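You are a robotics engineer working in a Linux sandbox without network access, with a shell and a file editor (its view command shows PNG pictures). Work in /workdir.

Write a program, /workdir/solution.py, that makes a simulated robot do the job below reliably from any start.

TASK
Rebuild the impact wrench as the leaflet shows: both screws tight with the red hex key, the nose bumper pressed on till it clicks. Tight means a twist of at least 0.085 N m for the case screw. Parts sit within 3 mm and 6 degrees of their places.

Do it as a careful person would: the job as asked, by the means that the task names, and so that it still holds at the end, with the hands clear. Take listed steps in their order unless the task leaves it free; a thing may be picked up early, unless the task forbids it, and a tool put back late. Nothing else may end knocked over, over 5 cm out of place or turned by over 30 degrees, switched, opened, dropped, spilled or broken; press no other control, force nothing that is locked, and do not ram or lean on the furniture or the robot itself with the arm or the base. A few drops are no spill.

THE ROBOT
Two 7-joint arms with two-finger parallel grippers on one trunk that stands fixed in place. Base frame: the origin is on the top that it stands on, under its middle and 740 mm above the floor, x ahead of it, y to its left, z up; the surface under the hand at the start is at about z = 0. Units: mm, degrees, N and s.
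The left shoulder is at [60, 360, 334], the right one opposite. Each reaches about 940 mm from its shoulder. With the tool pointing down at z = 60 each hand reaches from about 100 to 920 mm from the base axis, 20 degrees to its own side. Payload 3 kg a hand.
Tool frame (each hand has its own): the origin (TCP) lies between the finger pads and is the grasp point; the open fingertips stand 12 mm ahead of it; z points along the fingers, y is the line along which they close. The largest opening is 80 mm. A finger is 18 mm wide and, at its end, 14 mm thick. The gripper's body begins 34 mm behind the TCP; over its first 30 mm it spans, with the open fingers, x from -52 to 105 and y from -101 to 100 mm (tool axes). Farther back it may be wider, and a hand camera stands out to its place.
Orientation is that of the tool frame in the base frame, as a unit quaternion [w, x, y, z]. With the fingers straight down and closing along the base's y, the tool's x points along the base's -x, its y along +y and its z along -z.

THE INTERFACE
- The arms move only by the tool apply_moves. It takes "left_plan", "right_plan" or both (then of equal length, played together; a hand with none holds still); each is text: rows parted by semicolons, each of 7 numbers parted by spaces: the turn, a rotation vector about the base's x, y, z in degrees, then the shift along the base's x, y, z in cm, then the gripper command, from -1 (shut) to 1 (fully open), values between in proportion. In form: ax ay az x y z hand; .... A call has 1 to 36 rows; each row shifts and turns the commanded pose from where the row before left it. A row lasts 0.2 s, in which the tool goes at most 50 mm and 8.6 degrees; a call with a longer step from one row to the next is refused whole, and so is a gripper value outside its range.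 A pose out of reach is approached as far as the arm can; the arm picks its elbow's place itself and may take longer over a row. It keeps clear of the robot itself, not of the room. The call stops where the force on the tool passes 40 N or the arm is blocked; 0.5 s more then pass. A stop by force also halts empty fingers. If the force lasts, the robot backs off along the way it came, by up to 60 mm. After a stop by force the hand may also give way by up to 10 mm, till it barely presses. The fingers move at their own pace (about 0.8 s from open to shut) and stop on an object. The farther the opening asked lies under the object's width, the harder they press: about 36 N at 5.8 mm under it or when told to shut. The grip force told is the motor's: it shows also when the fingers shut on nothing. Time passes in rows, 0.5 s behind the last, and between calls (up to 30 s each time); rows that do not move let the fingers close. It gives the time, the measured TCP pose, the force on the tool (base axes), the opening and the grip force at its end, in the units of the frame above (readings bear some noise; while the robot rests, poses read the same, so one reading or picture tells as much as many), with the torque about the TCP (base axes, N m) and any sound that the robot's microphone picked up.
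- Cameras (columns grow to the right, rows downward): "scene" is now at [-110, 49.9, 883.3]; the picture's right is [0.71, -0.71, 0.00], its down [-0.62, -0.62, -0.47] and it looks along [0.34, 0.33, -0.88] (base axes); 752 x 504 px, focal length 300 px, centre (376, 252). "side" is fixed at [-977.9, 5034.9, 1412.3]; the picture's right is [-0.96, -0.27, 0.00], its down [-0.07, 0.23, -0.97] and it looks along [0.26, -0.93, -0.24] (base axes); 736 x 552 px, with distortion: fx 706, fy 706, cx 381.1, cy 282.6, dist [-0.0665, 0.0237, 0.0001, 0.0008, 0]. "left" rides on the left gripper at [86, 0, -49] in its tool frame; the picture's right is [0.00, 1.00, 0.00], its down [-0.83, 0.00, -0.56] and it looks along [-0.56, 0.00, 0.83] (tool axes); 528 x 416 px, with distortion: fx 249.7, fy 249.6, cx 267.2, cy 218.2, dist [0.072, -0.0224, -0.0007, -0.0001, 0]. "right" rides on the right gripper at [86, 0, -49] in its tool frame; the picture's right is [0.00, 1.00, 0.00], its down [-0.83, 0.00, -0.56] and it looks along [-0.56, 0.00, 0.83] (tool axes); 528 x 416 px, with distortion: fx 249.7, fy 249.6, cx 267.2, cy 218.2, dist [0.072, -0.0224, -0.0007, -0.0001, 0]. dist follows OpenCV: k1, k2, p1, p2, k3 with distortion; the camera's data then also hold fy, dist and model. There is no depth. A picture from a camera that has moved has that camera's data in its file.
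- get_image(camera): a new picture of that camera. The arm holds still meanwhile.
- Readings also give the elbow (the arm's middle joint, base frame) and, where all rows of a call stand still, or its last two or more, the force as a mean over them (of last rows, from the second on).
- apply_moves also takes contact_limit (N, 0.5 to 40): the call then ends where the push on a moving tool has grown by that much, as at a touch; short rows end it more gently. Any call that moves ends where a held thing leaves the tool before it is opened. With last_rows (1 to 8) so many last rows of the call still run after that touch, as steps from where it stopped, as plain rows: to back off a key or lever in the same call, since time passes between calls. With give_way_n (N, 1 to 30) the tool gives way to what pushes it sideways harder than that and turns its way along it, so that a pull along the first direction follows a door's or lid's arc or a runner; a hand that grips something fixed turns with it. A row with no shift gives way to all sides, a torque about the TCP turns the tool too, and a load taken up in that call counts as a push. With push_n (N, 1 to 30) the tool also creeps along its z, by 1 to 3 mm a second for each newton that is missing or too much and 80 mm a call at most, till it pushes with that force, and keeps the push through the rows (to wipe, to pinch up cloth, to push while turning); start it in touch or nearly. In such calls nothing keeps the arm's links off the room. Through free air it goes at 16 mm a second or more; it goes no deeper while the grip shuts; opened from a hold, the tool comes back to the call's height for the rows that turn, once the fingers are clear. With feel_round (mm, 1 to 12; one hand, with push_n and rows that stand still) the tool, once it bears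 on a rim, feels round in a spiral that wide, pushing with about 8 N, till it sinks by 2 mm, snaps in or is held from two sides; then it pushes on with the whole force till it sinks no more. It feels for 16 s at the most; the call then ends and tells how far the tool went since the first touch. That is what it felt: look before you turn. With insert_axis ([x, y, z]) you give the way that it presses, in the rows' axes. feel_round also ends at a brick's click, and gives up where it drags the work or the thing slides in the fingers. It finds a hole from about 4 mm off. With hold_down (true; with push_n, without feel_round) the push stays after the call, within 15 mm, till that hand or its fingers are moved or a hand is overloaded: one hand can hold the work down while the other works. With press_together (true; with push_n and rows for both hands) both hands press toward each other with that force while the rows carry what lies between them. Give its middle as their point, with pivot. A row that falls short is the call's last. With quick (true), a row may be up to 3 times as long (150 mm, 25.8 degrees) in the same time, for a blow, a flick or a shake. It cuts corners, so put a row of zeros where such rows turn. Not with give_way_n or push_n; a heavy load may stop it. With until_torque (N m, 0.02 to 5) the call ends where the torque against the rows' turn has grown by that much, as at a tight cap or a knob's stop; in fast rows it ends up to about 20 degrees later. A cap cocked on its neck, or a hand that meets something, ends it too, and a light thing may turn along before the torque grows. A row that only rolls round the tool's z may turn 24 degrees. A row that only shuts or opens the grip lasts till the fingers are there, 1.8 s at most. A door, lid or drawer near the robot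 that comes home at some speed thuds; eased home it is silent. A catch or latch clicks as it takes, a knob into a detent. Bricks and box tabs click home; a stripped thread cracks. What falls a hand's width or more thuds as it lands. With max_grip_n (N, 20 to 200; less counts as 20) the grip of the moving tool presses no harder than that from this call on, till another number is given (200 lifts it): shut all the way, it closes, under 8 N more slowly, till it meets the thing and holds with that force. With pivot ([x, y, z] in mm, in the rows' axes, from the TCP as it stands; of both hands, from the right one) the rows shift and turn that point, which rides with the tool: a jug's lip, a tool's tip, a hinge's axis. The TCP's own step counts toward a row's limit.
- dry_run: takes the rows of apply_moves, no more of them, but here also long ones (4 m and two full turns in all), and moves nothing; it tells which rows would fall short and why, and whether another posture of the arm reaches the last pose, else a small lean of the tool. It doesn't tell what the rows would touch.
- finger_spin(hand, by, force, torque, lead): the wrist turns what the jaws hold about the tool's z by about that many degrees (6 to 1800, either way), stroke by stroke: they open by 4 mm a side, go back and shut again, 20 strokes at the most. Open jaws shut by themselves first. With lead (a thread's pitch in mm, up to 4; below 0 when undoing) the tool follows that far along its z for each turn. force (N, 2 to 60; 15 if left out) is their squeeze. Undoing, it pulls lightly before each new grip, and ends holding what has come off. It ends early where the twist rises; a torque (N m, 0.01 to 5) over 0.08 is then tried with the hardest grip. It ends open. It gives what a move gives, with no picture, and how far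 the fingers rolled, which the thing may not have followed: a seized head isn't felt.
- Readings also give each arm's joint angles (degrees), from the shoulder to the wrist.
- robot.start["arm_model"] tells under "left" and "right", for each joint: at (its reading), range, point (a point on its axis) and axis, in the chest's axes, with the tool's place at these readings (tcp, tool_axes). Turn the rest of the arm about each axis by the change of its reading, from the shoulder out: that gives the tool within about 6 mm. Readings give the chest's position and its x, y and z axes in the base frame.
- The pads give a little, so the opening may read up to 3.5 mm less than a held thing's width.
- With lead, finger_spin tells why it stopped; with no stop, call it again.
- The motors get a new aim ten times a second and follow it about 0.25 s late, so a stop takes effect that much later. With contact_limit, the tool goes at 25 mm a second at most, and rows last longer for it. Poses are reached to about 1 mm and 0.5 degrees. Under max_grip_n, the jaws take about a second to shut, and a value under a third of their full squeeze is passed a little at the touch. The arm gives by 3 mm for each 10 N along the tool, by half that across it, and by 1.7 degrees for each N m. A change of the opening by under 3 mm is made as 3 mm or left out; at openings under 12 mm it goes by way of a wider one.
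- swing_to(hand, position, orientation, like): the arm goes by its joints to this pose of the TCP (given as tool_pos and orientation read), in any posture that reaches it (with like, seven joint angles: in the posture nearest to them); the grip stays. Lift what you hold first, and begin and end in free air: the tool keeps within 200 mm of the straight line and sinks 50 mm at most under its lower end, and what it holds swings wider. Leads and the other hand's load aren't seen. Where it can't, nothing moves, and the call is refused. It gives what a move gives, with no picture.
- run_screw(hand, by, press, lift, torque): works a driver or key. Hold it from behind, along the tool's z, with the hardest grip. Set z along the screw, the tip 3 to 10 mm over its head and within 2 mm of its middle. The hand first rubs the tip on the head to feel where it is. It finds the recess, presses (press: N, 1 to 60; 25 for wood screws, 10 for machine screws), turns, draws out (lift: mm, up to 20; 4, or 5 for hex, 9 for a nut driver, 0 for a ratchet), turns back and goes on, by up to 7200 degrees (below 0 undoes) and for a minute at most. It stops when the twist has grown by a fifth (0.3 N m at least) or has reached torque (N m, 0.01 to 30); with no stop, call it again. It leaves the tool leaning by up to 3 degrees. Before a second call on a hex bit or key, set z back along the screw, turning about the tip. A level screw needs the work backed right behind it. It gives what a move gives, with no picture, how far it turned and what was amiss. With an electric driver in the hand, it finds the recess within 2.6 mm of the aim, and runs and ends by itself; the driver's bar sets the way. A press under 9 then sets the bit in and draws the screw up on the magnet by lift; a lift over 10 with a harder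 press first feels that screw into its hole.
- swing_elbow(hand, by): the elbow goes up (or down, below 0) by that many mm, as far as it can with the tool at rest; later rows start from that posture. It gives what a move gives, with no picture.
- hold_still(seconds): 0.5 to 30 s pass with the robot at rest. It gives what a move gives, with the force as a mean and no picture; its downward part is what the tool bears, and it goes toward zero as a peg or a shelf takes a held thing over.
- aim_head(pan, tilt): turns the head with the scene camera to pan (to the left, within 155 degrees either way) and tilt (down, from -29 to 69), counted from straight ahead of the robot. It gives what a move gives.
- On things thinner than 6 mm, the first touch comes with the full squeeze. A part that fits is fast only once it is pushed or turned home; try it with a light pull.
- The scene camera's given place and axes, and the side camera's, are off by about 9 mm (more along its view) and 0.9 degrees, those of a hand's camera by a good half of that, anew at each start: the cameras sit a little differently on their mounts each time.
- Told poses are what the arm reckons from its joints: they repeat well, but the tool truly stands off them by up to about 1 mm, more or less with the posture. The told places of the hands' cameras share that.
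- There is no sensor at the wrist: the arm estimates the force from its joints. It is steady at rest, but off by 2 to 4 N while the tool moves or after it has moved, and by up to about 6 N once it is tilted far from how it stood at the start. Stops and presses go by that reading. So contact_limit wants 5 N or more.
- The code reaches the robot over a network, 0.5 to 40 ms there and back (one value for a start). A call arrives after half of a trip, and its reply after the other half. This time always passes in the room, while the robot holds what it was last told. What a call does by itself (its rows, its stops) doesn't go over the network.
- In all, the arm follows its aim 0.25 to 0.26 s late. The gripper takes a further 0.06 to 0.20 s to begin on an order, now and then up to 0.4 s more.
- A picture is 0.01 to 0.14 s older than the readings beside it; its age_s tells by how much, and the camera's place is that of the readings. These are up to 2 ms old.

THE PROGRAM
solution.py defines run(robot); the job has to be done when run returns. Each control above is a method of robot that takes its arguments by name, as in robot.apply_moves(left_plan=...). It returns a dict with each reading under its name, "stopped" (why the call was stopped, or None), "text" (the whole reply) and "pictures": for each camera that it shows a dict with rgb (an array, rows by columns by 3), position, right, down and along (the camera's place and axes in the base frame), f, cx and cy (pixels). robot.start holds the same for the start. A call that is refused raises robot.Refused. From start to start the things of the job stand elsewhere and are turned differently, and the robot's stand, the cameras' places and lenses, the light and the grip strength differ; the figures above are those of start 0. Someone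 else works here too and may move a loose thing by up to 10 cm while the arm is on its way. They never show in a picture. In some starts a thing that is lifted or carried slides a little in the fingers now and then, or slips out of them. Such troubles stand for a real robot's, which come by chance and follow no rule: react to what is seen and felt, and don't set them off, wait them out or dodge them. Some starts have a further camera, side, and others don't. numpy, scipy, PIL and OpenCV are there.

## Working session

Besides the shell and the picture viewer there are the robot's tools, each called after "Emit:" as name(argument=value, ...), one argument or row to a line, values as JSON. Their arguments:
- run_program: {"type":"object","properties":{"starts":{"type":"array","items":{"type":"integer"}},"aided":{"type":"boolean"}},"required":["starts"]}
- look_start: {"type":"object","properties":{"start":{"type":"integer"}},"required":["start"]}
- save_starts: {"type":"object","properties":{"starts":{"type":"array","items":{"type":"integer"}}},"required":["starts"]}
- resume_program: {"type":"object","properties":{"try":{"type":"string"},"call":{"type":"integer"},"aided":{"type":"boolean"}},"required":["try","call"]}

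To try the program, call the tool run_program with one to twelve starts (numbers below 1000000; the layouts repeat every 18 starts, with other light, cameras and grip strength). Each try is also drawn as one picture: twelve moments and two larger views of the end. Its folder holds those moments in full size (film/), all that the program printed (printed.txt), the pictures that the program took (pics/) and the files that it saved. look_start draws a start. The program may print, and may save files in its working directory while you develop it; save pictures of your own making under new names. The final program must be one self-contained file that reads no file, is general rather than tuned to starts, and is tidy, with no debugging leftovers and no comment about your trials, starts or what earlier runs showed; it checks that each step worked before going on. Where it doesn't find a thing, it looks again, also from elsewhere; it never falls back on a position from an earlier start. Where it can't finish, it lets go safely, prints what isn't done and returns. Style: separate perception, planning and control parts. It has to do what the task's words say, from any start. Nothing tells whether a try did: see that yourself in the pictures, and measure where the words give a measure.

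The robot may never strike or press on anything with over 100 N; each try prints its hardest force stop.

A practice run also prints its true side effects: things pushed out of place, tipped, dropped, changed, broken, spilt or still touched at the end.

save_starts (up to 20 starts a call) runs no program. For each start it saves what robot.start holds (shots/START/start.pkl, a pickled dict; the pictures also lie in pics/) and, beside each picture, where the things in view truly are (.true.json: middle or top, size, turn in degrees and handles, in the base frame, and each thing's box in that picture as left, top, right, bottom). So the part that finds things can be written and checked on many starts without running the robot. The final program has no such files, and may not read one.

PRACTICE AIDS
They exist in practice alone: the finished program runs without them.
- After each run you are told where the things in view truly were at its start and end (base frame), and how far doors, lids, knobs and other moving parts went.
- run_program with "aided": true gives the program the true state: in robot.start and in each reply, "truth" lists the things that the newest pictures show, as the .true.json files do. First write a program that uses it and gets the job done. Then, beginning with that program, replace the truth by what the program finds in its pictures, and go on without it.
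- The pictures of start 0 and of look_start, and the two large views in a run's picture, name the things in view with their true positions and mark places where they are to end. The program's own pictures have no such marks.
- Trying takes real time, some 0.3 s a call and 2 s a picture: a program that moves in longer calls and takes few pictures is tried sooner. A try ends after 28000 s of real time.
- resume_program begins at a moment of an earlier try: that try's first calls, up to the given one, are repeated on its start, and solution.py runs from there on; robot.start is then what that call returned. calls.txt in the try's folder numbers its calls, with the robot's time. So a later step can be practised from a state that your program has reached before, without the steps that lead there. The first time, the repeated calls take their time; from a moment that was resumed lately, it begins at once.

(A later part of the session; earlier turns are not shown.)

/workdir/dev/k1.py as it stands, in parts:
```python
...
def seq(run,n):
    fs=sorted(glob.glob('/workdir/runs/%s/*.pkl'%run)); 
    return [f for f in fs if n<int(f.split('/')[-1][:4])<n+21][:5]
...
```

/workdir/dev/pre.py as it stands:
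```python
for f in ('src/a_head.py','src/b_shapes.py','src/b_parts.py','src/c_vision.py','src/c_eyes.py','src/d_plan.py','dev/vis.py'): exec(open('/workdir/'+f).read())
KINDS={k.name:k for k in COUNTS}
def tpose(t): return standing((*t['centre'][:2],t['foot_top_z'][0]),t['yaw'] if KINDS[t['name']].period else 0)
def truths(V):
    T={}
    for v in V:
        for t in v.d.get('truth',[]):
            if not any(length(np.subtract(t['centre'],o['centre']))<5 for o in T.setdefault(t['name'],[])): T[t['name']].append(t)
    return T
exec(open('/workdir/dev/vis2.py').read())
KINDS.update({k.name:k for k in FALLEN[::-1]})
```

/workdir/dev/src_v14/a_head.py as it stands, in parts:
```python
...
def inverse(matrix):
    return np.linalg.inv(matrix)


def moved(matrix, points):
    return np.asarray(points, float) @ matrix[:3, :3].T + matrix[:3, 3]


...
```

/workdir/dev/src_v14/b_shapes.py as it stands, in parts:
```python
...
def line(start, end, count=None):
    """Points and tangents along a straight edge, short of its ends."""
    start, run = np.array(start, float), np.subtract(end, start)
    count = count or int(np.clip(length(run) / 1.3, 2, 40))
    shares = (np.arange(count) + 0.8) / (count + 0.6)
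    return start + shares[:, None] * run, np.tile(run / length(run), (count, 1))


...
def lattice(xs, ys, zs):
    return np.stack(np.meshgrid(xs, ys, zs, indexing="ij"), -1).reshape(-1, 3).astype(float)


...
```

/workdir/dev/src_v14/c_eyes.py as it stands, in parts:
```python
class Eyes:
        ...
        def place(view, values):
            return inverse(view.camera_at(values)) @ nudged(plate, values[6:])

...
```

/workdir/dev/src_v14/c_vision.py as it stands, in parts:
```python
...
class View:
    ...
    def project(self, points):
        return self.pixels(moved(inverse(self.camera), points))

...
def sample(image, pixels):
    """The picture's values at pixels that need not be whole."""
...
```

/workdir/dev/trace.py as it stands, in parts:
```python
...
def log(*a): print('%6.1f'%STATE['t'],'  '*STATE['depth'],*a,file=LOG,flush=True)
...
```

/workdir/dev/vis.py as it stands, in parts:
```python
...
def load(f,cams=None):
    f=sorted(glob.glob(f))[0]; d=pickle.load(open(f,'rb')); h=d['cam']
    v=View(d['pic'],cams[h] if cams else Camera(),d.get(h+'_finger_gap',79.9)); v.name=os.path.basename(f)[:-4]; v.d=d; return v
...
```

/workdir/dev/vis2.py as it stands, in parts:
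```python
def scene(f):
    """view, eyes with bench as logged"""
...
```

View /workdir/m.png

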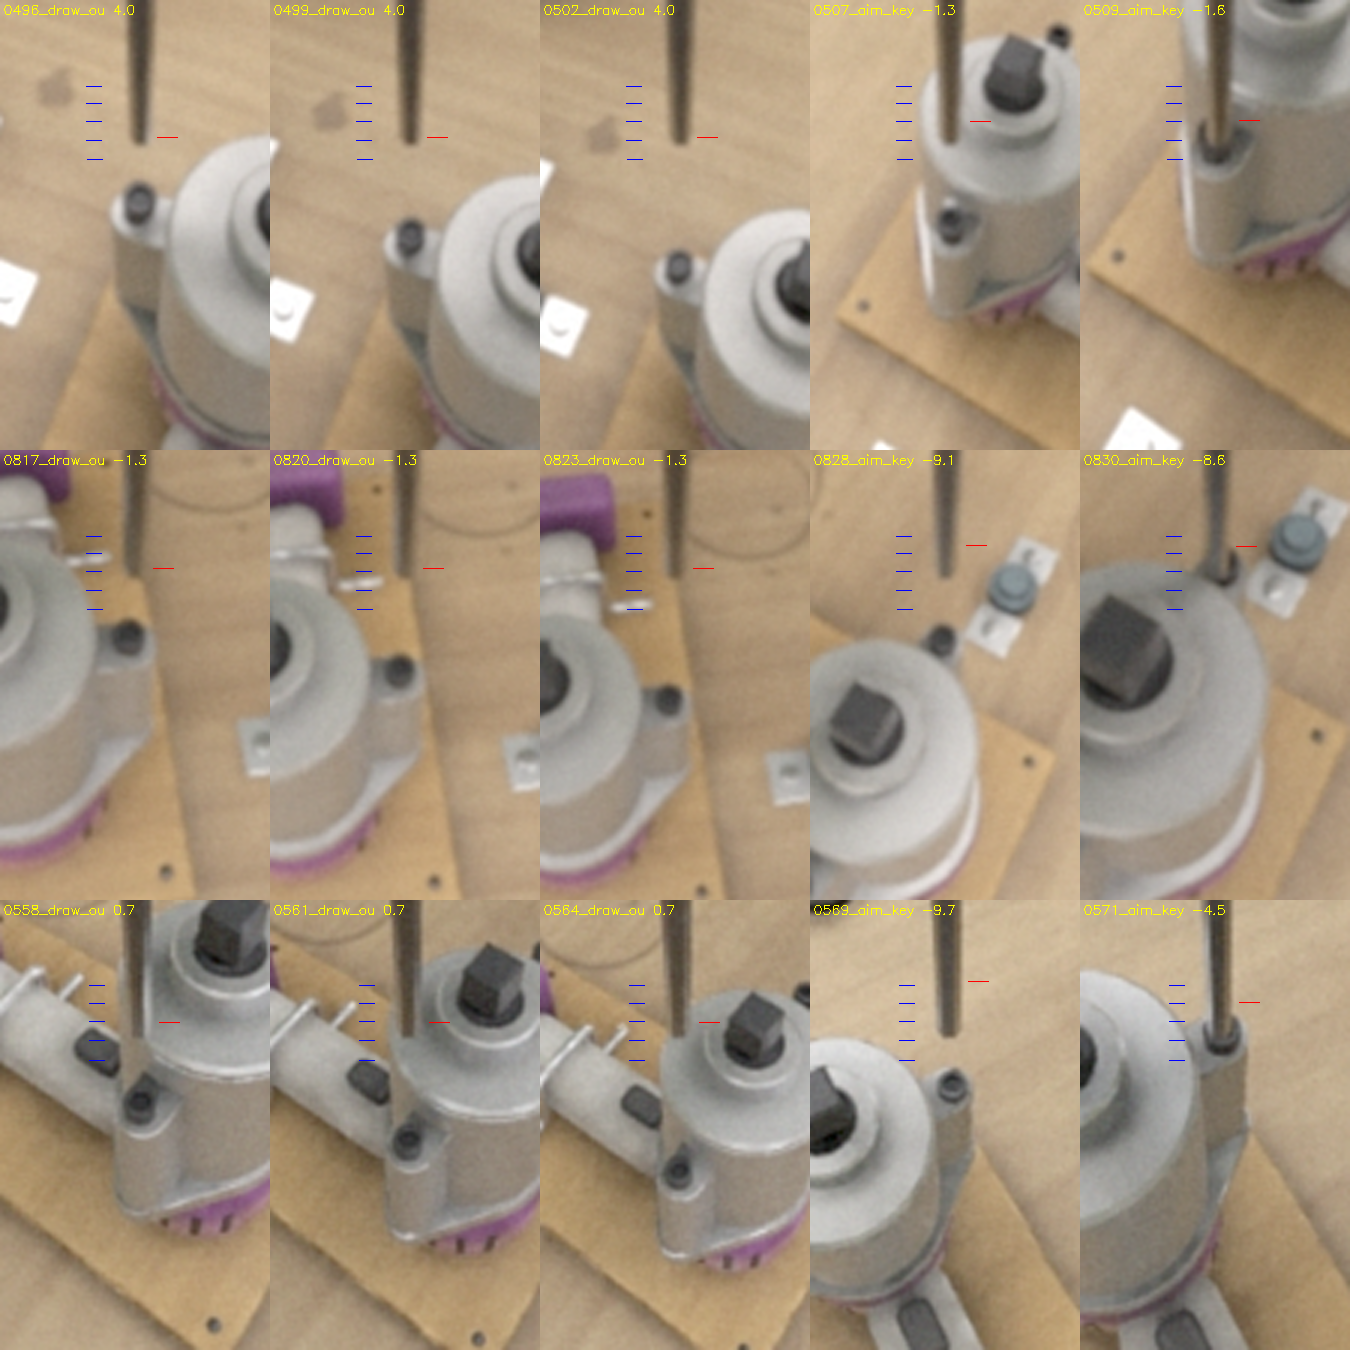

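```bash
cd /workdir; cat > dev/k2.py <<'E'
exec(open('/workdir/dev/pre.py').read())
O=pickle.load(open('/workdir/dev/rs6.pkl','rb'))
def ridge(view,pixels):
    grey=np.log(view.rgb.mean(2)+4)
    grey=cv2.GaussianBlur(grey,(0,0),0.7)
    mid=sample(grey,pixels); l,r=(sample(grey,pixels+(d,0)) for d in (-5,5))
    return np.minimum(l,r)-mid,(l+r)/2-mid
XS=np.arange(-35,30,0.25)
def tipx(views,y,z,mode):
    R=[]
    for v in views:
        px=v.project(moved(v.tool,lattice(XS,[y],[z])))
        R.append(ridge(v,px)[mode])
    R=np.median(R,0)
    level=np.median(R[:60])
    c=np.cumsum(np.clip(R/level,0,1)-0.5)
    return XS[c.argmax()],level
out=[]
for o in O:
    run=glob.glob('/workdir/runs/*'+o['run'])[0]
    fs=sorted(glob.glob(run+'/*.pkl')); num=lambda f:int(f.split('/')[-1][:4])
    dr=[f for f in fs if o['n']<num(f)<o['n']+13 and 'draw_out' in f]
    hv=[f for f in fs if num(f)<o['n']][-2:]
    if len(dr)<3 or not all('aim' in f for f in hv): continue
    D=[scene(f)[0] for f in dr]; Hh=[scene(f)[0] for f in hv]
    est=inverse(o['grip'])[:3,3]
    sc=o['sc'].copy(); sc[2]=(o['end']@inverse(o['grip']))[2,3]; true=moved(inverse(o['end']),sc)
    good=(o['turned']>100 and not o['why']) or ('twist' in o['why'] and 239<o['end'][2,3]<244)
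    r=[tipx(V,est[1],110,m) for V in (Hh[:1],Hh[1:],D) for m in (0,1)]
    out.append((o['run'],o['n'],good,est,true,r))
    print(o['run'],o['n'],'G' if good else ' ','est %5.1f z%5.1f true %5.1f'%(est[0],est[2],true[0]),' hover %5.1f %5.1f close %5.1f %5.1f draw %5.1f %5.1f'%tuple(x for x,_ in r),'lev',np.array([l for _,l in r]))
pickle.dump(out,open('/workdir/dev/k2.pkl','wb'))
E
time python3 dev/k2.py > /tmp/k2.txt; grep -E "067_start15[346]" /tmp/k2.txt | cut -c5-110
```

```text
start153 464   est   1.9 z110.3 true  -2.5  hover   4.2   4.2 close  13.2  13.2 draw   4.5   4.8 lev [1.01
start153 484   est   2.7 z110.1 true  -1.9  hover   4.8   4.8 close   2.0   2.8 draw   4.8   4.8 lev [1.1 
start153 504 G est   2.3 z110.3 true   4.5  hover   5.2   5.2 close   1.5   3.5 draw   5.5   5.5 lev [1.01
start153 524 G est   3.5 z109.8 true   6.3  hover   5.2   5.2 close   3.5  15.2 draw   7.2   7.0 lev [1.04
start153 544 G est   4.4 z109.9 true   6.9  hover   7.2   7.2 close   8.2  16.8 draw   8.2   8.2 lev [1.06
start153 565 G est   6.0 z109.5 true   6.9  hover   8.0   8.0 close   9.0  17.2 draw   8.2   8.2 lev [1.01
start153 585   est   7.0 z109.2 true   8.7  hover   8.2   8.2 close  17.5  17.5 draw   9.0   9.0 lev [1.  
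start153 605 G est   7.3 z108.8 true   8.8  hover   9.0   9.0 close  18.2  18.2 draw   9.8   9.8 lev [0.93
start153 625   est   7.9 z108.8 true   4.5  hover   9.5   9.5 close  19.0  19.0 draw  10.8  10.5 lev [0.93
start153 645   est   8.2 z108.8 true   5.2  hover  10.2  10.2 close  20.2  20.2 draw  11.8  11.5 lev [1.02
start153 665   est   9.6 z108.4 true   7.0  hover  11.5  11.5 close  11.5  21.2 draw  11.8  12.0 lev [0.95
start153 685   est  11.1 z108.0 true   0.0  hover  12.8  12.8 close  14.8  14.8 draw  20.2  20.2 lev [0.79
start153 705   est  10.5 z108.2 true   5.7  hover  12.8  12.8 close  14.2  14.5 draw  13.8  13.8 lev [0.88
start153 725   est  13.5 z107.1 true  -0.5  hover  13.5  13.5 close  22.8  22.8 draw  11.8  12.2 lev [0.94
start153 745 G est  12.3 z107.7 true  14.1  hover  14.0  14.0 close  15.2  15.5 draw  14.2  14.5 lev [0.77
start153 792 G est   3.7 z110.7 true   6.6  hover   6.5   6.5 close   5.5   5.5 draw   7.5   7.8 lev [1.16
start153 812 G est   5.4 z110.1 true   6.6  hover   7.2   7.5 close   3.0   5.5 draw -23.8   7.8 lev [1.  
start153 833 G est   6.1 z109.6 true   7.2  hover   7.2   7.8 close   2.0   6.0 draw   8.2   8.0 lev [0.98
start153 853 G est   7.2 z108.6 true   7.4  hover   7.5   8.0 close  12.8  13.5 draw   8.2   8.2 lev [0.95
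start154 451   est   2.0 z110.8 true  -5.6  hover   5.0   4.8 close   5.5   5.2 draw   5.8   5.2 lev [0.83
start154 471   est   3.1 z110.7 true   1.5  hover   5.0   5.0 close   4.5  12.8 draw   6.2   5.5 lev [0.41
start154 491   est   4.0 z110.3 true   4.2  hover   5.5   5.5 close   3.8  14.8 draw   6.2   6.0 lev [0.54
start154 511 G est  -4.1 z113.0 true   4.6  hover   5.5   5.8 close  -0.2  -0.5 draw   7.5   7.5 lev [0.81
start154 531   est  -3.7 z113.6 true  -0.1  hover   8.0   8.2 close   1.0   0.5 draw   5.0   6.0 lev [0.86
start154 551   est  -7.1 z114.0 true  -7.3  hover   6.8   6.8 close  -2.5  -2.8 draw   6.8   6.8 lev [0.91
start154 571   est  -6.6 z114.0 true   3.3  hover   6.5   6.5 close  -0.8  -0.8 draw   7.2   7.2 lev [0.98
start154 591   est  -6.7 z114.1 true  -6.8  hover   6.5   6.8 close  -1.5  -1.2 draw   7.0   7.2 lev [0.99
start154 611   est  -6.2 z114.0 true -41.8  hover   7.8   7.5 close  -0.8  -0.2 draw   8.2   8.5 lev [0.81
start154 791   est  -2.1 z111.0 true   3.4  hover   0.8   0.8 close   0.5   0.5 draw   1.5   1.2 lev [0.96
start154 812   est  -1.3 z110.5 true  -0.6  hover   1.5   1.0 close  -0.8   8.2 draw   1.2   1.0 lev [0.44
start154 832   est -10.1 z113.1 true  -5.6  hover   1.2   1.2 close  -6.8  -6.5 draw   0.2   0.2 lev [0.64
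start154 852   est -12.1 z112.5 true -15.1  hover  -1.0  -0.5 close -11.2  -0.8 draw   1.5   1.2 lev [0.98
start154 872   est  -1.4 z109.3 true  -6.4  hover   0.2   0.0 close   7.8   8.0 draw   2.8   2.2 lev [0.28
start154 892 G est   1.4 z108.9 true   3.3  hover   2.0   1.8 close   0.2   0.0 draw   2.2   2.5 lev [0.65
start154 912 G est   1.5 z108.7 true   2.6  hover   2.8   2.5 close  14.0   8.2 draw   3.5   3.2 lev [0.37
start154 932   est  -6.6 z111.4 true  -2.8  hover   3.5   3.2 close  -3.2  -3.0 draw   4.5   4.8 lev [0.58
start154 952   est -11.5 z112.6 true -12.2  hover   4.5   5.0 close  -3.0   4.2 draw   5.0   4.8 lev [0.86
start154 972   est  -5.3 z111.0 true  -7.4  hover   4.2   4.2 close  -1.2  -1.2 draw   5.0   4.8 lev [0.64
start154 992   est  -7.4 z111.8 true  -3.1  hover   4.5   4.8 close  -3.0  -3.0 draw   5.2   5.5 lev [0.68
start154 1012   est -10.7 z112.8 true  22.4  hover   4.0   5.0 close  -7.0   5.0 draw   6.0   6.2 lev [0.9
start154 1032   est  -8.1 z112.2 true  -9.0  hover   5.0   6.0 close  -2.5  -2.5 draw   5.5   6.2 lev [1.0
start154 1053   est  -8.4 z112.3 true  -8.9  hover   5.0   5.8 close  -1.2  -1.2 draw   6.0   6.5 lev [1. 
start154 1244 G est  -1.6 z110.9 true   0.3  hover  -4.5   0.8 close  -8.0  -5.2 draw   2.2   2.2 lev [0.9
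start154 1264 G est  -0.2 z110.5 true   0.2  hover   2.2   2.2 close   7.8  11.5 draw   2.2   2.0 lev [0.4
start154 1284 G est  -0.2 z110.4 true   0.7  hover   2.8   2.8 close   0.8  11.5 draw   0.2   2.2 lev [0.6
start154 1305   est  -0.0 z110.3 true   4.7  hover   2.0   2.0 close  -4.0  12.5 draw   2.5   2.2 lev [0.5
start154 1325 G est   0.3 z110.0 true  -1.0  hover   2.2   2.2 close  -4.8  -2.8 draw   1.5   1.8 lev [0.5
start154 1345 G est  -0.8 z109.8 true   0.9  hover  -1.5   0.5 close  -5.5  11.5 draw   0.8   0.8 lev [0.6
start154 1365   est  -1.5 z109.5 true   1.9  hover  -0.5  -0.2 close  -8.0  10.2 draw  -0.5  -0.8 lev [0.6
start154 1385 G est  -2.3 z109.1 true   1.2  hover  -0.8  -0.8 close   4.5   9.2 draw   1.5   1.5 lev [0.5
start154 1405 G est   1.0 z108.2 true   1.6  hover   1.2   1.5 close  -5.2  11.8 draw   2.0   1.8 lev [0.5
start154 1426 G est   1.0 z108.2 true  -1.7  hover   2.0   2.0 close  -7.5  -3.0 draw  -1.0  -1.2 lev [0.5
start156 432 G est  -1.7 z110.6 true   0.3  hover   1.0   0.8 close   5.5  10.2 draw   0.8   0.5 lev [0.75
start156 452 G est  -1.4 z110.2 true   1.6  hover   1.0   0.8 close   5.2  10.5 draw   1.5   1.0 lev [0.8 
start156 472 G est  -3.4 z110.2 true   1.7  hover   1.2   1.0 close   6.8   7.0 draw   2.0   2.0 lev [0.75
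start156 492 G est  -1.8 z109.9 true   2.4  hover   2.2   2.0 close   7.5  10.8 draw   2.8   2.5 lev [0.73
start156 513 G est  -1.3 z110.5 true   2.6  hover   3.0   2.8 close   8.5  12.0 draw   3.0   2.8 lev [0.68
start156 533 G est  -0.1 z110.6 true   2.3  hover   3.5   3.0 close  10.2  12.8 draw   4.2   3.8 lev [0.62
start156 553 G est   0.7 z108.9 true   2.5  hover   3.8   3.5 close   9.5  12.8 draw   4.0   3.8 lev [0.6 
start156 573   est  -4.9 z108.2 true   6.5  hover   4.2   4.0 close  -1.0   0.0 draw   4.2   4.0 lev [0.59
start156 593   est  -1.7 z108.2 true   0.8  hover   4.5   4.2 close   1.2   2.5 draw   4.5   4.8 lev [0.56
start156 613   est  -3.7 z107.6 true  10.0  hover   5.0   4.8 close   0.0   0.2 draw   4.8   4.8 lev [0.55
start156 633 G est  -0.9 z107.0 true   3.9  hover   5.2   5.0 close   2.8   3.2 draw   5.5   5.2 lev [0.55
start156 653   est  -3.6 z107.9 true   7.6  hover   5.8   5.2 close  -0.5   0.8 draw   5.2   5.2 lev [0.56
start156 673   est  -3.9 z107.9 true  -4.6  hover   5.0   5.0 close  -0.5   0.0 draw   6.0   5.8 lev [0.62
start156 693   est   2.8 z108.0 true   4.5  hover   6.0   5.8 close  11.2  15.0 draw   6.5   6.5 lev [0.55
start156 713   est   1.0 z107.8 true   5.4  hover   6.8   6.5 close   4.5   5.2 draw   6.8   6.8 lev [0.5 
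start156 733   est   5.1 z108.1 true   1.1  hover   7.5   7.0 close   7.5  12.8 draw   8.5   8.2 lev [0.54
start156 753   est   6.4 z108.0 true  -2.3  hover   8.5   8.2 close  12.8  12.8 draw   8.0   8.0 lev [0.34
start156 773   est   6.9 z107.8 true  -1.0  hover   9.0   8.8 close  13.0  13.8 draw   8.2   8.2 lev [0.41
start156 794   est   6.9 z108.1 true   1.1  hover   9.0   8.8 close  13.0  15.8 draw   9.5   9.2 lev [0.37
start156 814   est  -0.1 z107.7 true   8.0  hover   9.8   9.5 close  11.8  11.8 draw   9.0   9.0 lev [0.51
start156 933   est   1.2 z110.5 true  -4.1  hover   3.8   3.0 close   9.0  12.5 draw   1.2   2.5 lev [0.29
start156 953   est   1.6 z110.7 true  -8.8  hover   3.8   3.8 close   6.2   6.8 draw   7.0  11.2 lev [0.35
start156 973   est   0.6 z110.8 true  -7.5  hover   4.8   4.5 close   4.5   8.0 draw  16.2  15.8 lev [0.42
start156 993   est  -5.0 z111.2 true  -8.5  hover   5.8   5.5 close   2.0   2.0 draw   6.5   6.0 lev [0.56
start156 1013   est   1.1 z112.7 true  -6.5  hover   6.5   6.0 close  12.0  12.8 draw   6.8   7.0 lev [0.5
start156 1033   est   0.4 z108.9 true  -2.0  hover   7.0   6.8 close   6.5   5.2 draw   7.0   7.5 lev [0.5
start156 1053 G est   4.9 z109.7 true   6.1  hover   8.0   7.5 close  12.2  11.8 draw   7.5   7.5 lev [0.5
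start156 1098   est  -0.7 z110.5 true  -4.0  hover   3.0   2.8 close   8.2   9.5 draw   3.0   3.2 lev [0.7
start156 1118   est  -0.1 z110.3 true   1.2  hover   3.5   3.5 close   6.8   7.0 draw   3.2   3.0 lev [0.6
start156 1138 G est  -0.7 z110.5 true   1.3  hover   3.0   2.8 close   9.0   9.5 draw   2.8   2.5 lev [0.9
start156 1158 G est  -1.3 z110.2 true  -0.1  hover   2.5   2.2 close   8.5  11.2 draw   1.8   1.8 lev [0.9
start156 1178   est  -0.3 z110.9 true  -2.5  hover   1.8   2.0 close  -3.5   0.0 draw   2.5   2.2 lev [0.7
start156 1198 G est  -0.3 z110.8 true   2.0  hover   1.5   1.8 close  -2.0   6.0 draw   1.8   1.5 lev [0.8
start156 1218 G est  -0.6 z110.8 true   1.5  hover   1.2   1.5 close  -1.5   5.5 draw   1.2   1.5 lev [0.9
start156 1238 G est  -0.6 z110.6 true   0.7  hover   1.0   1.2 close  -4.0   5.8 draw   1.5   1.2 lev [0.9
start156 1258 G est  -0.6 z110.7 true  -1.1  hover   1.0   1.2 close   6.5   7.0 draw   1.5   1.2 lev [0.8
start156 1278 G est  -1.7 z110.6 true  -0.8  hover   1.5   1.2 close   5.0   5.8 draw   1.8   1.5 lev [1.0
real	0m35.110s
user	0m31.708s
sys	0m0.988s
```

```bash
cd /workdir; cat > dev/k3.py <<'E'
import pickle,numpy as np
np.set_printoptions(precision=1,suppress=True,linewidth=170)
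O=pickle.load(open('/workdir/dev/k2.pkl','rb'))
runs=sorted({o[0] for o in O})
for r in runs:
    G=[o for o in O if o[0]==r and o[2]]
    if not G: continue
    f=lambda v:'%5.1f±%3.1f'%(np.median(v),np.std(v))
    A=[o for o in O if o[0]==r]
    print(r,len(G),'/',len(A),'est-true',f([o[3][0]-o[4][0] for o in G]),'hover-true',f([o[5][1][0]-o[4][0] for o in G]),'draw-true',f([o[5][5][0]-o[4][0] for o in G]),'hover-est',f([o[5][1][0]-o[3][0] for o in A]),'z %.1f'%np.median([o[3][2] for o in G]), 'outl',[(o[1],o[5][1][0],o[5][5][0]) for o in A if abs(o[5][1][0]-o[5][5][0])>2.5])
E
python3 dev/k3.py
```

```text
054_start130 8 / 8 est-true  -1.6±0.6 hover-true   0.4±0.7 draw-true   0.7±0.8 hover-est   1.8±0.5 z 109.8 outl []
054_start131 9 / 10 est-true  -0.3±0.9 hover-true   1.8±1.8 draw-true   2.1±0.5 hover-est   2.4±2.4 z 110.8 outl [(529, np.float64(7.25), np.float64(1.0)), (549, np.float64(6.0), np.float64(1.25))]
054_start132 8 / 12 est-true  -1.5±1.0 hover-true  -0.2±0.9 draw-true  -0.5±0.5 hover-est   1.0±3.1 z 108.5 outl []
054_start133 9 / 18 est-true  -1.8±0.9 hover-true   0.1±0.6 draw-true   0.8±1.4 hover-est   1.6±0.4 z 109.7 outl [(739, np.float64(3.5), np.float64(8.0))]
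054_start134 9 / 11 est-true  -0.8±1.7 hover-true   0.1±5.1 draw-true   0.9±1.9 hover-est   1.6±6.0 z 109.8 outl [(404, np.float64(-21.0), np.float64(0.0)), (424, np.float64(-0.25), np.float64(5.5))]
055_start136 5 / 17 est-true  -2.8±1.5 hover-true  -3.6±0.8 draw-true  -1.8±0.8 hover-est   0.2±1.1 z 106.6 outl [(615, np.float64(1.75), np.float64(4.5))]
055_start138 9 / 10 est-true  -1.6±1.1 hover-true  -0.3±9.1 draw-true   0.5±0.8 hover-est   1.6±8.7 z 109.7 outl [(536, np.float64(-17.25), np.float64(4.75)), (596, np.float64(-15.0), np.float64(6.25))]
055_start140 6 / 8 est-true  -1.8±1.5 hover-true  -0.3±1.1 draw-true   0.1±1.0 hover-est   0.4±1.5 z 107.8 outl []
055_start141 5 / 11 est-true  -1.5±0.6 hover-true  -0.6±0.6 draw-true  -0.4±0.4 hover-est   0.7±1.2 z 108.1 outl [(419, np.float64(-2.75), np.float64(20.5)), (459, np.float64(0.25), np.float64(-2.75)), (579, np.float64(3.75), np.float64(-20.0)), (628, np.float64(3.25), np.float64(29.75))]
055_start142 10 / 12 est-true  -2.4±1.5 hover-true  -1.6±10.3 draw-true   1.2±0.7 hover-est   1.3±10.3 z 109.0 outl [(423, np.float64(2.25), np.float64(5.75)), (524, np.float64(-8.0), np.float64(13.5)), (564, np.float64(-4.75), np.float64(18.25)), (611, np.float64(-18.25), np.float64(5.5)), (631, np.float64(-15.25), np.float64(5.25)), (671, np.float64(-15.75), np.float64(5.5))]
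055_start143 10 / 20 est-true  -1.2±0.6 hover-true   1.1±0.7 draw-true   1.4±0.6 hover-est   2.3±13.0 z 110.5 outl [(632, np.float64(-30.25), np.float64(12.5)), (652, np.float64(-28.75), np.float64(14.0)), (672, np.float64(14.25), np.float64(18.5))]
055_start144 26 / 47 est-true  -2.6±1.2 hover-true  -1.2±1.7 draw-true  -1.0±1.5 hover-est   1.5±0.9 z 109.0 outl [(711, np.float64(-0.75), np.float64(7.0))]
055_start145 8 / 9 est-true  -1.6±1.8 hover-true  -0.1±1.7 draw-true   1.3±1.0 hover-est   1.4±1.8 z 109.0 outl [(418, np.float64(5.75), np.float64(8.5)), (586, np.float64(0.75), np.float64(4.5))]
055_start146 10 / 18 est-true  -3.3±2.9 hover-true  -0.7±0.9 draw-true  -0.3±0.8 hover-est   2.2±3.3 z 109.2 outl [(513, np.float64(1.5), np.float64(-16.5)), (674, np.float64(3.5), np.float64(16.75))]
055_start147 8 / 16 est-true  -1.2±0.8 hover-true  -0.1±1.0 draw-true   0.8±0.9 hover-est   1.1±0.8 z 108.7 outl [(648, np.float64(10.25), np.float64(7.25))]
055_start155 8 / 22 est-true  -0.7±0.7 hover-true   1.1±0.7 draw-true  -0.1±2.7 hover-est   1.3±6.3 z 108.8 outl [(725, np.float64(17.5), np.float64(-14.5)), (775, np.float64(4.5), np.float64(-4.75))]
067_start150 8 / 11 est-true  -1.6±0.9 hover-true  -0.5±1.2 draw-true  -0.1±0.7 hover-est   0.9±0.7 z 107.9 outl []
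067_start151 8 / 10 est-true  -1.6±0.9 hover-true   0.3±1.1 draw-true   0.1±5.5 hover-est   1.0±1.0 z 108.4 outl [(489, np.float64(1.25), np.float64(18.0))]
067_start152 9 / 9 est-true  -1.1±1.0 hover-true   0.6±1.4 draw-true   1.1±0.9 hover-est   2.0±0.9 z 108.9 outl []
067_start153 10 / 19 est-true  -1.7±0.8 hover-true   0.5±0.6 draw-true   0.9±0.3 hover-est   1.9±0.7 z 109.7 outl [(685, np.float64(12.75), np.float64(20.25))]
067_start154 11 / 33 est-true  -1.1±2.8 hover-true   0.5±1.8 draw-true   0.6±1.2 hover-est   2.8±5.7 z 109.8 outl [(1426, np.float64(2.0), np.float64(-1.25))]
067_start156 16 / 37 est-true  -2.0±1.5 hover-true   0.6±1.0 draw-true   0.9±0.9 hover-est   3.4±2.5 z 110.5 outl [(953, np.float64(3.75), np.float64(11.25)), (973, np.float64(4.5), np.float64(15.75))]
067_start157 9 / 11 est-true  -1.3±1.0 hover-true   0.3±0.9 draw-true   0.8±0.8 hover-est   1.6±0.4 z 109.3 outl []
```

```bash
cd /workdir; cat > dev/k4.py <<'E'
exec(open('/workdir/dev/pre.py').read())
def seq(run,n):
    fs=sorted(glob.glob('/workdir/runs/%s/*.pkl'%run)); num=lambda f:int(f.split('/')[-1][:4])
    return [f for f in fs if num(f)<n][-2:-1]+[f for f in fs if n<num(f)<n+21][:3]
rows=[]
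for a in sys.argv[1:]:
    run,n=a.split(':'); ims=[]
    for f in seq(glob.glob('/workdir/runs/0[56]*_start'+run)[-1].split('/')[-1],int(n)):
        v,E,H=scene(f)
        if not H.load: continue
        tip=H.load.place(np.zeros(6))
        P=v.project(moved(v.tool,np.array([[x,0,110.] for x in (-20,-10,0,10,20)])))
        im=v.rgb[::-1,::-1]; im=(255*(im/255)**0.7).astype(np.uint8)[...,::-1]
        c=(v.size-1-P[2]).astype(int); k=2.4; x0,y0=c[0]-25,c[1]-55
        cr=cv2.resize(im[y0:y0+110,x0:x0+50],None,fx=k,fy=k,interpolation=cv2.INTER_CUBIC)
        for p in P:
            q=((v.size-1-p)-(x0,y0)+.5)*k; cv2.line(cr,(int(q[0]-50),int(q[1])),(int(q[0]-35),int(q[1])),(255,0,0),1)
        q=((v.size-1-v.project(moved(v.tool,tip[:3,3])))-(x0,y0)+.5)*k; cv2.line(cr,(int(q[0]+20),int(q[1])),(int(q[0]+40),int(q[1])),(0,0,255),1)
        cv2.putText(cr,run+' '+f.split('/')[-1][:4],(3,14),0,.45,(0,255,255)); ims.append(cr)
    rows.append(np.hstack(ims+[np.zeros_like(ims[0])]*(4-len(ims))+[np.zeros((ims[0].shape[0],10,3),np.uint8)]))
while len(rows)%3: rows.append(np.zeros_like(rows[0]))
cv2.imwrite('/workdir/m.png',np.vstack([np.hstack(rows[i:i+3]) for i in range(0,len(rows),3)]))
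E
python3 dev/k4.py 131:529 134:404 138:536 141:419 141:579 141:628 142:524 142:564 143:632 146:513 146:674 155:725 151:489 156:973 133:739
```

```text
(no output)
```

View /workdir/m.png

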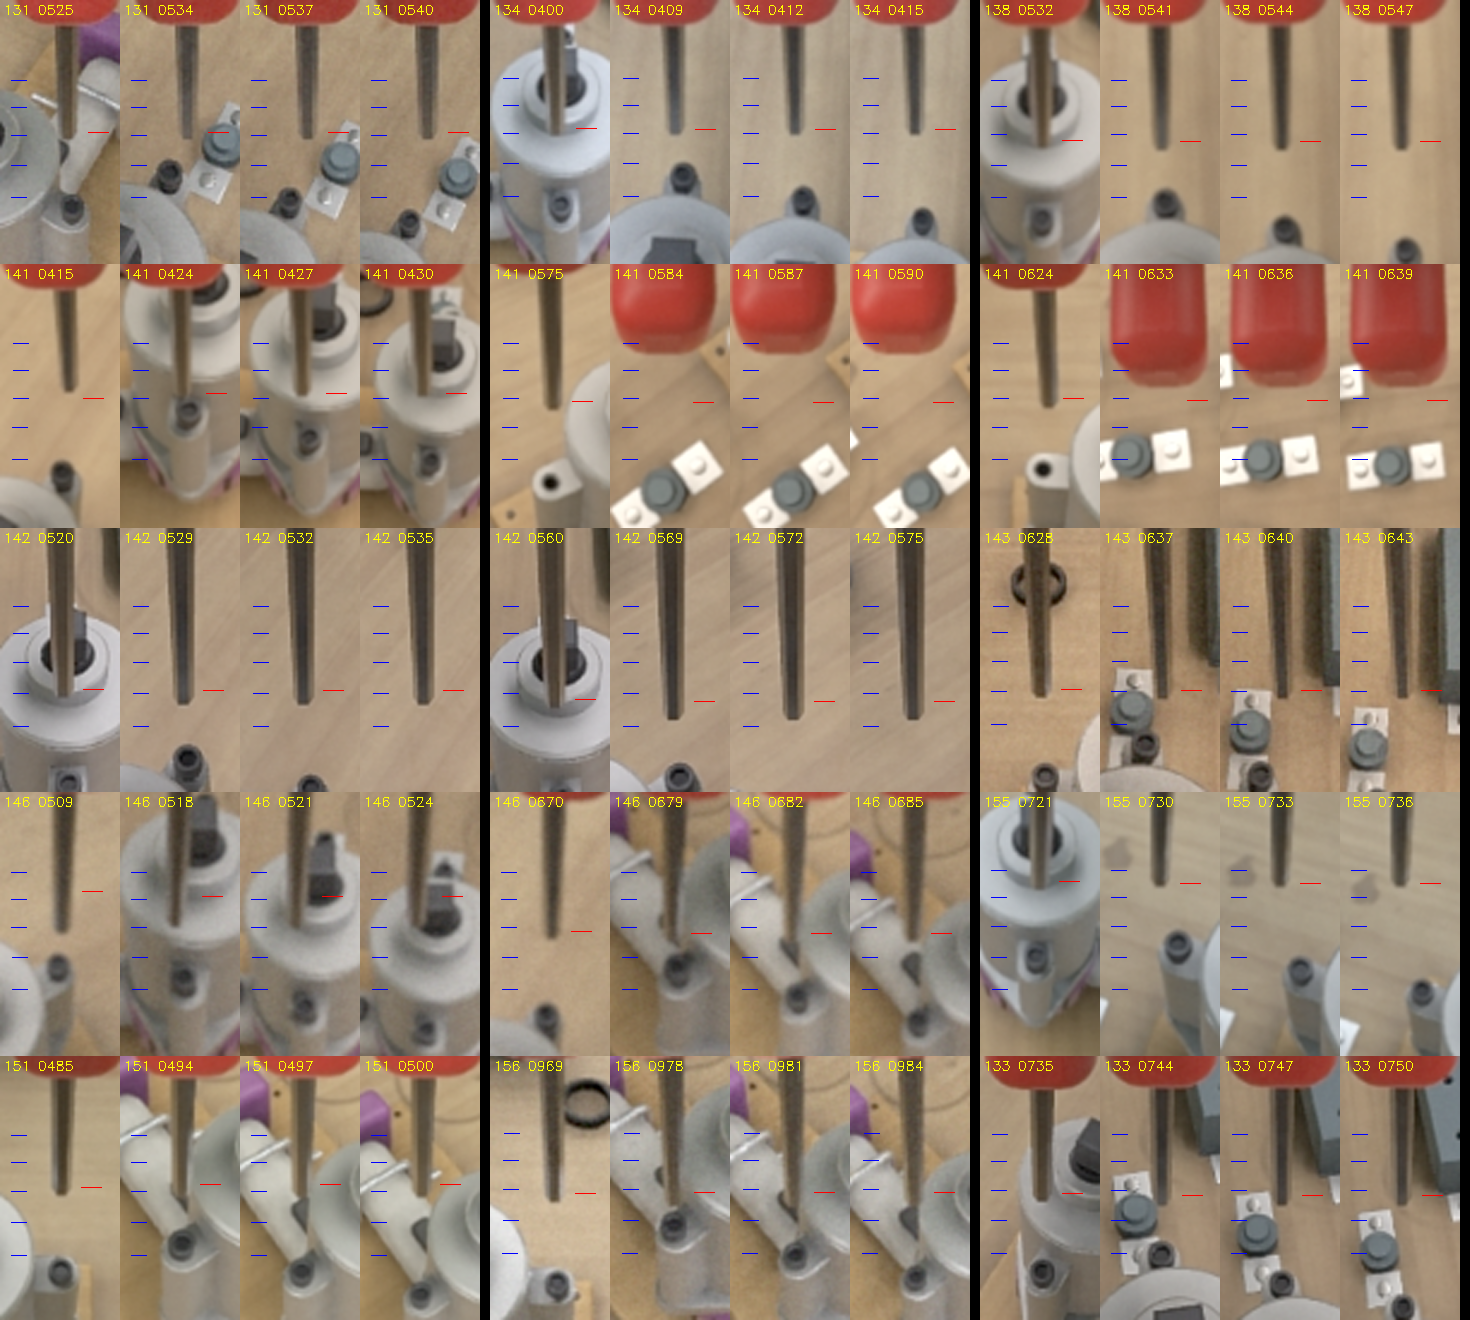

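```bash
cd /workdir; cat > dev/k5.py <<'E'
exec(open('/workdir/dev/pre.py').read())
O=pickle.load(open('/workdir/dev/rs6.pkl','rb'))
XS=np.arange(-35,30,0.25)
out=[]
for o in O:
    run=glob.glob('/workdir/runs/*'+o['run'])[0]
    fs=sorted(glob.glob(run+'/*.pkl')); num=lambda f:int(f.split('/')[-1][:4])
    dr=[f for f in fs if o['n']<num(f)<o['n']+13 and 'draw_out' in f]
    hv=[f for f in fs if num(f)<o['n']][-2:]
    if len(dr)<3 or not all('aim' in f for f in hv): continue
    D=[scene(f)[0] for f in dr]; Hh=[scene(f)[0] for f in hv]
    est=inverse(o['grip'])[:3,3]
    sc=o['sc'].copy(); sc[2]=(o['end']@inverse(o['grip']))[2,3]; true=moved(inverse(o['end']),sc)
    good=(o['turned']>100 and not o['why']) or ('twist' in o['why'] and 238<o['end'][2,3]<244)
    P=[]
    for v in Hh+D:
        px=v.project(moved(v.tool,lattice(XS,[est[1]],[110])))
        g=np.log(cv2.GaussianBlur(v.rgb,(0,0),0.7).mean(2)+4)
        P.append([sample(g,px+(d,0)) for d in range(-8,9)])
    out.append(dict(o,good=good,est=est,true=true,P=np.array(P),dr=dr,hv=hv))
pickle.dump(out,open('/workdir/dev/k5.pkl','wb'))
E
python3 dev/k5.py; cat > dev/k6.py <<'E'
import pickle,numpy as np
from scipy import ndimage
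np.set_printoptions(precision=1,suppress=True,linewidth=170)
O=pickle.load(open('/workdir/dev/k5.pkl','rb')); XS=np.arange(-35,30,0.25)
def det(P,mode,prior=None,s=6):
    L=P.max(0); mid=L[8]; rid=(L[3]+L[13])/2-mid
    e=ndimage.gaussian_filter1d(mid,s,order=1)*s*2.5; r=-ndimage.gaussian_filter1d(rid,s,order=1)*s*2.5
    if mode==0: m=np.minimum(e,r)
    if mode==1:
        before=np.convolve(np.minimum(L[3],L[13])-mid,np.ones(24)/24)[:len(mid)]
        m=np.minimum(np.minimum(e,r),before+0.1)
    if mode==2:
        # the shaft has to run on unbroken from the handle
        dark=np.median(mid[:80]); c=np.cumsum(np.clip(dark+0.3-mid,-0.3,0.05)); 
        m=np.minimum(e,r)*np.exp((c-np.maximum.accumulate(c))/4)
    if mode==3:
        dark=np.median(mid[:80]); c=np.cumsum(np.clip(dark+0.3-mid,-0.3,0.05)); 
        m=e*np.exp((c-np.maximum.accumulate(c))/4)
    w=m*(np.exp(-((XS-prior)/10)**2) if prior is not None else 1); i=w.argmax()
    return XS[i],m[i]
if __name__=='__main__':
  for mode in range(4):
    for pr in (0,1):
        H=np.array([det(o['P'][:1],mode,o['est'][0]+1.5 if pr else None) for o in O]); D=np.array([det(o['P'][2:],mode,o['est'][0]+1.5 if pr else None) for o in O])
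        d=H[:,0]-D[:,0]; print(mode,pr,'outl',(abs(d)>2.5).sum(),'of',len(O),'std',d[abs(d)<2.5].std().round(2),'H conf',np.percentile(H[:,1]*10,[2,10,50]),'D conf',np.percentile(D[:,1]*10,[2,10,50]))
        if pr and mode in(0,2): print([(o['run'][-3:],o['n'],round(float(o['est'][0]),1),float(h[0]),round(float(h[1]),2),float(k[0]),round(float(k[1]),2)) for o,h,k in zip(O,H,D) if abs(h[0]-k[0])>2.5])
E
python3 dev/k6.py
```

```text
0 0 outl 42 of 379 std 0.69 H conf [4.  5.8 8.3] D conf [3.6 4.9 7.4]
0 1 outl 15 of 379 std 0.65 H conf [3.5 5.2 8.2] D conf [3.2 4.9 7.3]
[('134', 424, -2.7, 0.25, 0.51, 5.25, 0.6), ('141', 579, 3.0, 4.0, 0.8, 6.75, 0.03), ('141', 628, 0.9, 3.25, 0.76, 10.75, 0.1), ('142', 423, -0.2, 2.25, 1.01, 5.75, 1.04), ('142', 564, 14.0, 15.25, 0.47, 18.0, 0.86), ('144', 711, 2.3, -0.5, 1.01, 4.5, 0.44), ('145', 519, 8.9, 8.5, 0.41, 11.75, 0.88), ('145', 539, 10.8, 11.25, 0.4, 14.5, 0.94), ('146', 513, -10.6, 1.0, 0.65, -17.0, 0.19), ('147', 648, 10.0, 10.25, 0.93, 7.25, 0.81), ('154', 611, -6.2, 7.0, 0.7, -6.25, 0.06), ('154', 852, -12.1, -1.0, 0.29, -12.5, 0.16), ('154', 952, -11.5, -9.0, 0.09, 4.0, 0.57), ('154', 1426, 1.0, 2.0, 0.78, -1.0, 0.57), ('156', 953, 1.6, 3.25, 0.89, 7.5, 0.4)]
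1 0 outl 30 of 379 std 0.75 H conf [4.  5.6 8.1] D conf [3.4 4.9 7.3]
1 1 outl 16 of 379 std 0.74 H conf [3.5 5.1 8.1] D conf [3.  4.9 7.3]
2 0 outl 31 of 379 std 0.69 H conf [2.4 4.1 6.8] D conf [1.4 2.2 5.6]
2 1 outl 23 of 379 std 0.71 H conf [2.4 4.  6.7] D conf [0.8 2.  5.6]
[('134', 424, -2.7, -0.5, 0.35, -8.25, 0.17), ('136', 515, -0.3, 0.0, 0.62, -2.75, 0.66), ('136', 615, 1.6, 1.25, 0.55, 4.0, 0.5), ('141', 579, 3.0, 3.25, 0.65, -15.0, 0.05), ('141', 628, 0.9, 2.5, 0.62, -3.0, 0.02), ('142', 423, -0.2, 1.75, 0.78, 5.25, 0.78), ('142', 564, 14.0, 14.75, 0.4, 17.5, 0.7), ('144', 711, 2.3, -1.25, 0.81, 4.25, 0.44), ('144', 1468, -1.6, 0.25, 0.62, -9.75, 0.2), ('145', 519, 8.9, 8.5, 0.41, 11.25, 0.82), ('145', 539, 10.8, 11.25, 0.4, 14.0, 0.89), ('146', 513, -10.6, 0.75, 0.57, -17.0, 0.19), ('147', 648, 10.0, 9.75, 0.79, 6.75, 0.59), ('150', 426, -1.4, 0.0, 0.8, -6.75, 0.1), ('150', 446, -0.6, 0.5, 0.64, -9.5, 0.15), ('154', 511, -4.1, 4.75, 0.57, -7.25, 0.14), ('154', 571, -6.6, 5.75, 0.36, -1.0, 0.1), ('154', 611, -6.2, 6.5, 0.56, -6.25, 0.06), ('154', 852, -12.1, -1.5, 0.26, -12.5, 0.16), ('154', 952, -11.5, -9.0, 0.09, -4.25, 0.09), ('154', 992, -7.4, 4.25, 0.36, -4.0, 0.12), ('154', 1426, 1.0, 1.5, 0.65, -1.75, 0.42), ('156', 953, 1.6, 2.75, 0.77, 7.0, 0.32)]
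3 0 outl 31 of 379 std 0.73 H conf [3.6 4.8 7.2] D conf [1.5 2.4 6. ]
3 1 outl 22 of 379 std 0.71 H conf [3.4 4.7 7.1] D conf [1.2 2.3 6. ]
```

```bash
cd /workdir; cat > dev/k7.py <<'E'
exec(open('/workdir/dev/k6.py').read().split("if __name__")[0])
R=[]
for o in O:
    h,c=det(o['P'][:1],0,o['est'][0]+1.5); d,cd=det(o['P'][2:],0,h)
    if c<0.3 or cd<0.3 or abs(h-d)>2.5: continue
    z=o['est'][2]; hx=86+(h-86)*(z+49.3)/159.3; dx=86+(d-86)*(z+49.3)/159.3
    fail=('no recess' in o['why'] or 'slid' in o['why'] or 'ouch' in o['why']) and o['turned']<50
    R.append((hx-o['est'][0],fail,o['good'],dx-o['true'][0],o['est'][0],hx,z,o['end'][2,3],'twist' in o['why'],o['turned'],dx-hx,o['true'][0]-o['est'][0],o['true'][1]-o['est'][1]))
R=np.array(R,float); print(len(R))
for a,b in zip([-9,0,1,1.5,2,2.5,3,4,6],[0,1,1.5,2,2.5,3,4,6,20]):
    m=(R[:,0]>=a)&(R[:,0]<b)&(abs(R[:,4])<6); print('hover-est',a,b,m.sum(),'fail %.2f'%R[m,1].mean(),'turned %.0f'%R[m&(R[:,8]==0),9].mean())
for a,b in zip([-20,-3,0,2,4,6,8,10],[-3,0,2,4,6,8,10,20]):
    m=(R[:,5]-2>=a)&(R[:,5]-2<b)&(R[:,0]<3.5); g=m&(R[:,2]>0); print('tip x',a,b,m.sum(),'fail %.2f'%R[m,1].mean(),'draw-true %.1f'%np.median(R[g,3]),'creep %.1f'%R[m,10].mean(),'turned %.0f'%R[m&(R[:,8]==0),9].mean())
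g=R[:,2]>0; print('draw-true',np.median(R[g,3]),R[g,3].std(),'true-est',np.median(R[g,11]),np.median(R[g,12]),R[g,12].std())
t=g&(R[:,8]>0); print('tip z at tight',np.percentile(R[t,7]-R[t,6],[5,25,50,75,95]))
E
python3 dev/k7.py
```

```text
357
hover-est -9 0 1 fail 1.00 turned 0
hover-est 0 1 1 fail 1.00 turned 0
hover-est 1 1.5 7 fail 0.14 turned 420
hover-est 1.5 2 74 fail 0.16 turned 258
hover-est 2 2.5 127 fail 0.22 turned 288
hover-est 2.5 3 22 fail 0.18 turned 335
hover-est 3 4 20 fail 0.25 turned 137
hover-est 4 6 6 fail 0.33 turned 228
hover-est 6 20 13 fail 0.46 turned 64
tip x -20 -3 8 fail 0.38 draw-true 0.6 creep 0.2 turned 245
tip x -3 0 99 fail 0.22 draw-true 0.9 creep 0.4 turned 311
tip x 0 2 56 fail 0.23 draw-true 1.2 creep 0.4 turned 251
tip x 2 4 54 fail 0.13 draw-true 1.1 creep 0.5 turned 269
tip x 4 6 30 fail 0.17 draw-true 1.2 creep 0.5 turned 228
tip x 6 8 28 fail 0.18 draw-true 1.1 creep 0.4 turned 276
tip x 8 10 15 fail 0.33 draw-true 0.5 creep 0.5 turned 384
tip x 10 20 21 fail 0.52 draw-true 0.5 creep 0.5 turned 188
draw-true 1.0383904670719488 1.0477268848931935 true-est 1.683988387404996 0.1337776434063869 1.7554339077767216
tip z at tight [131.3 131.7 131.9 132.1 132.5]
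```

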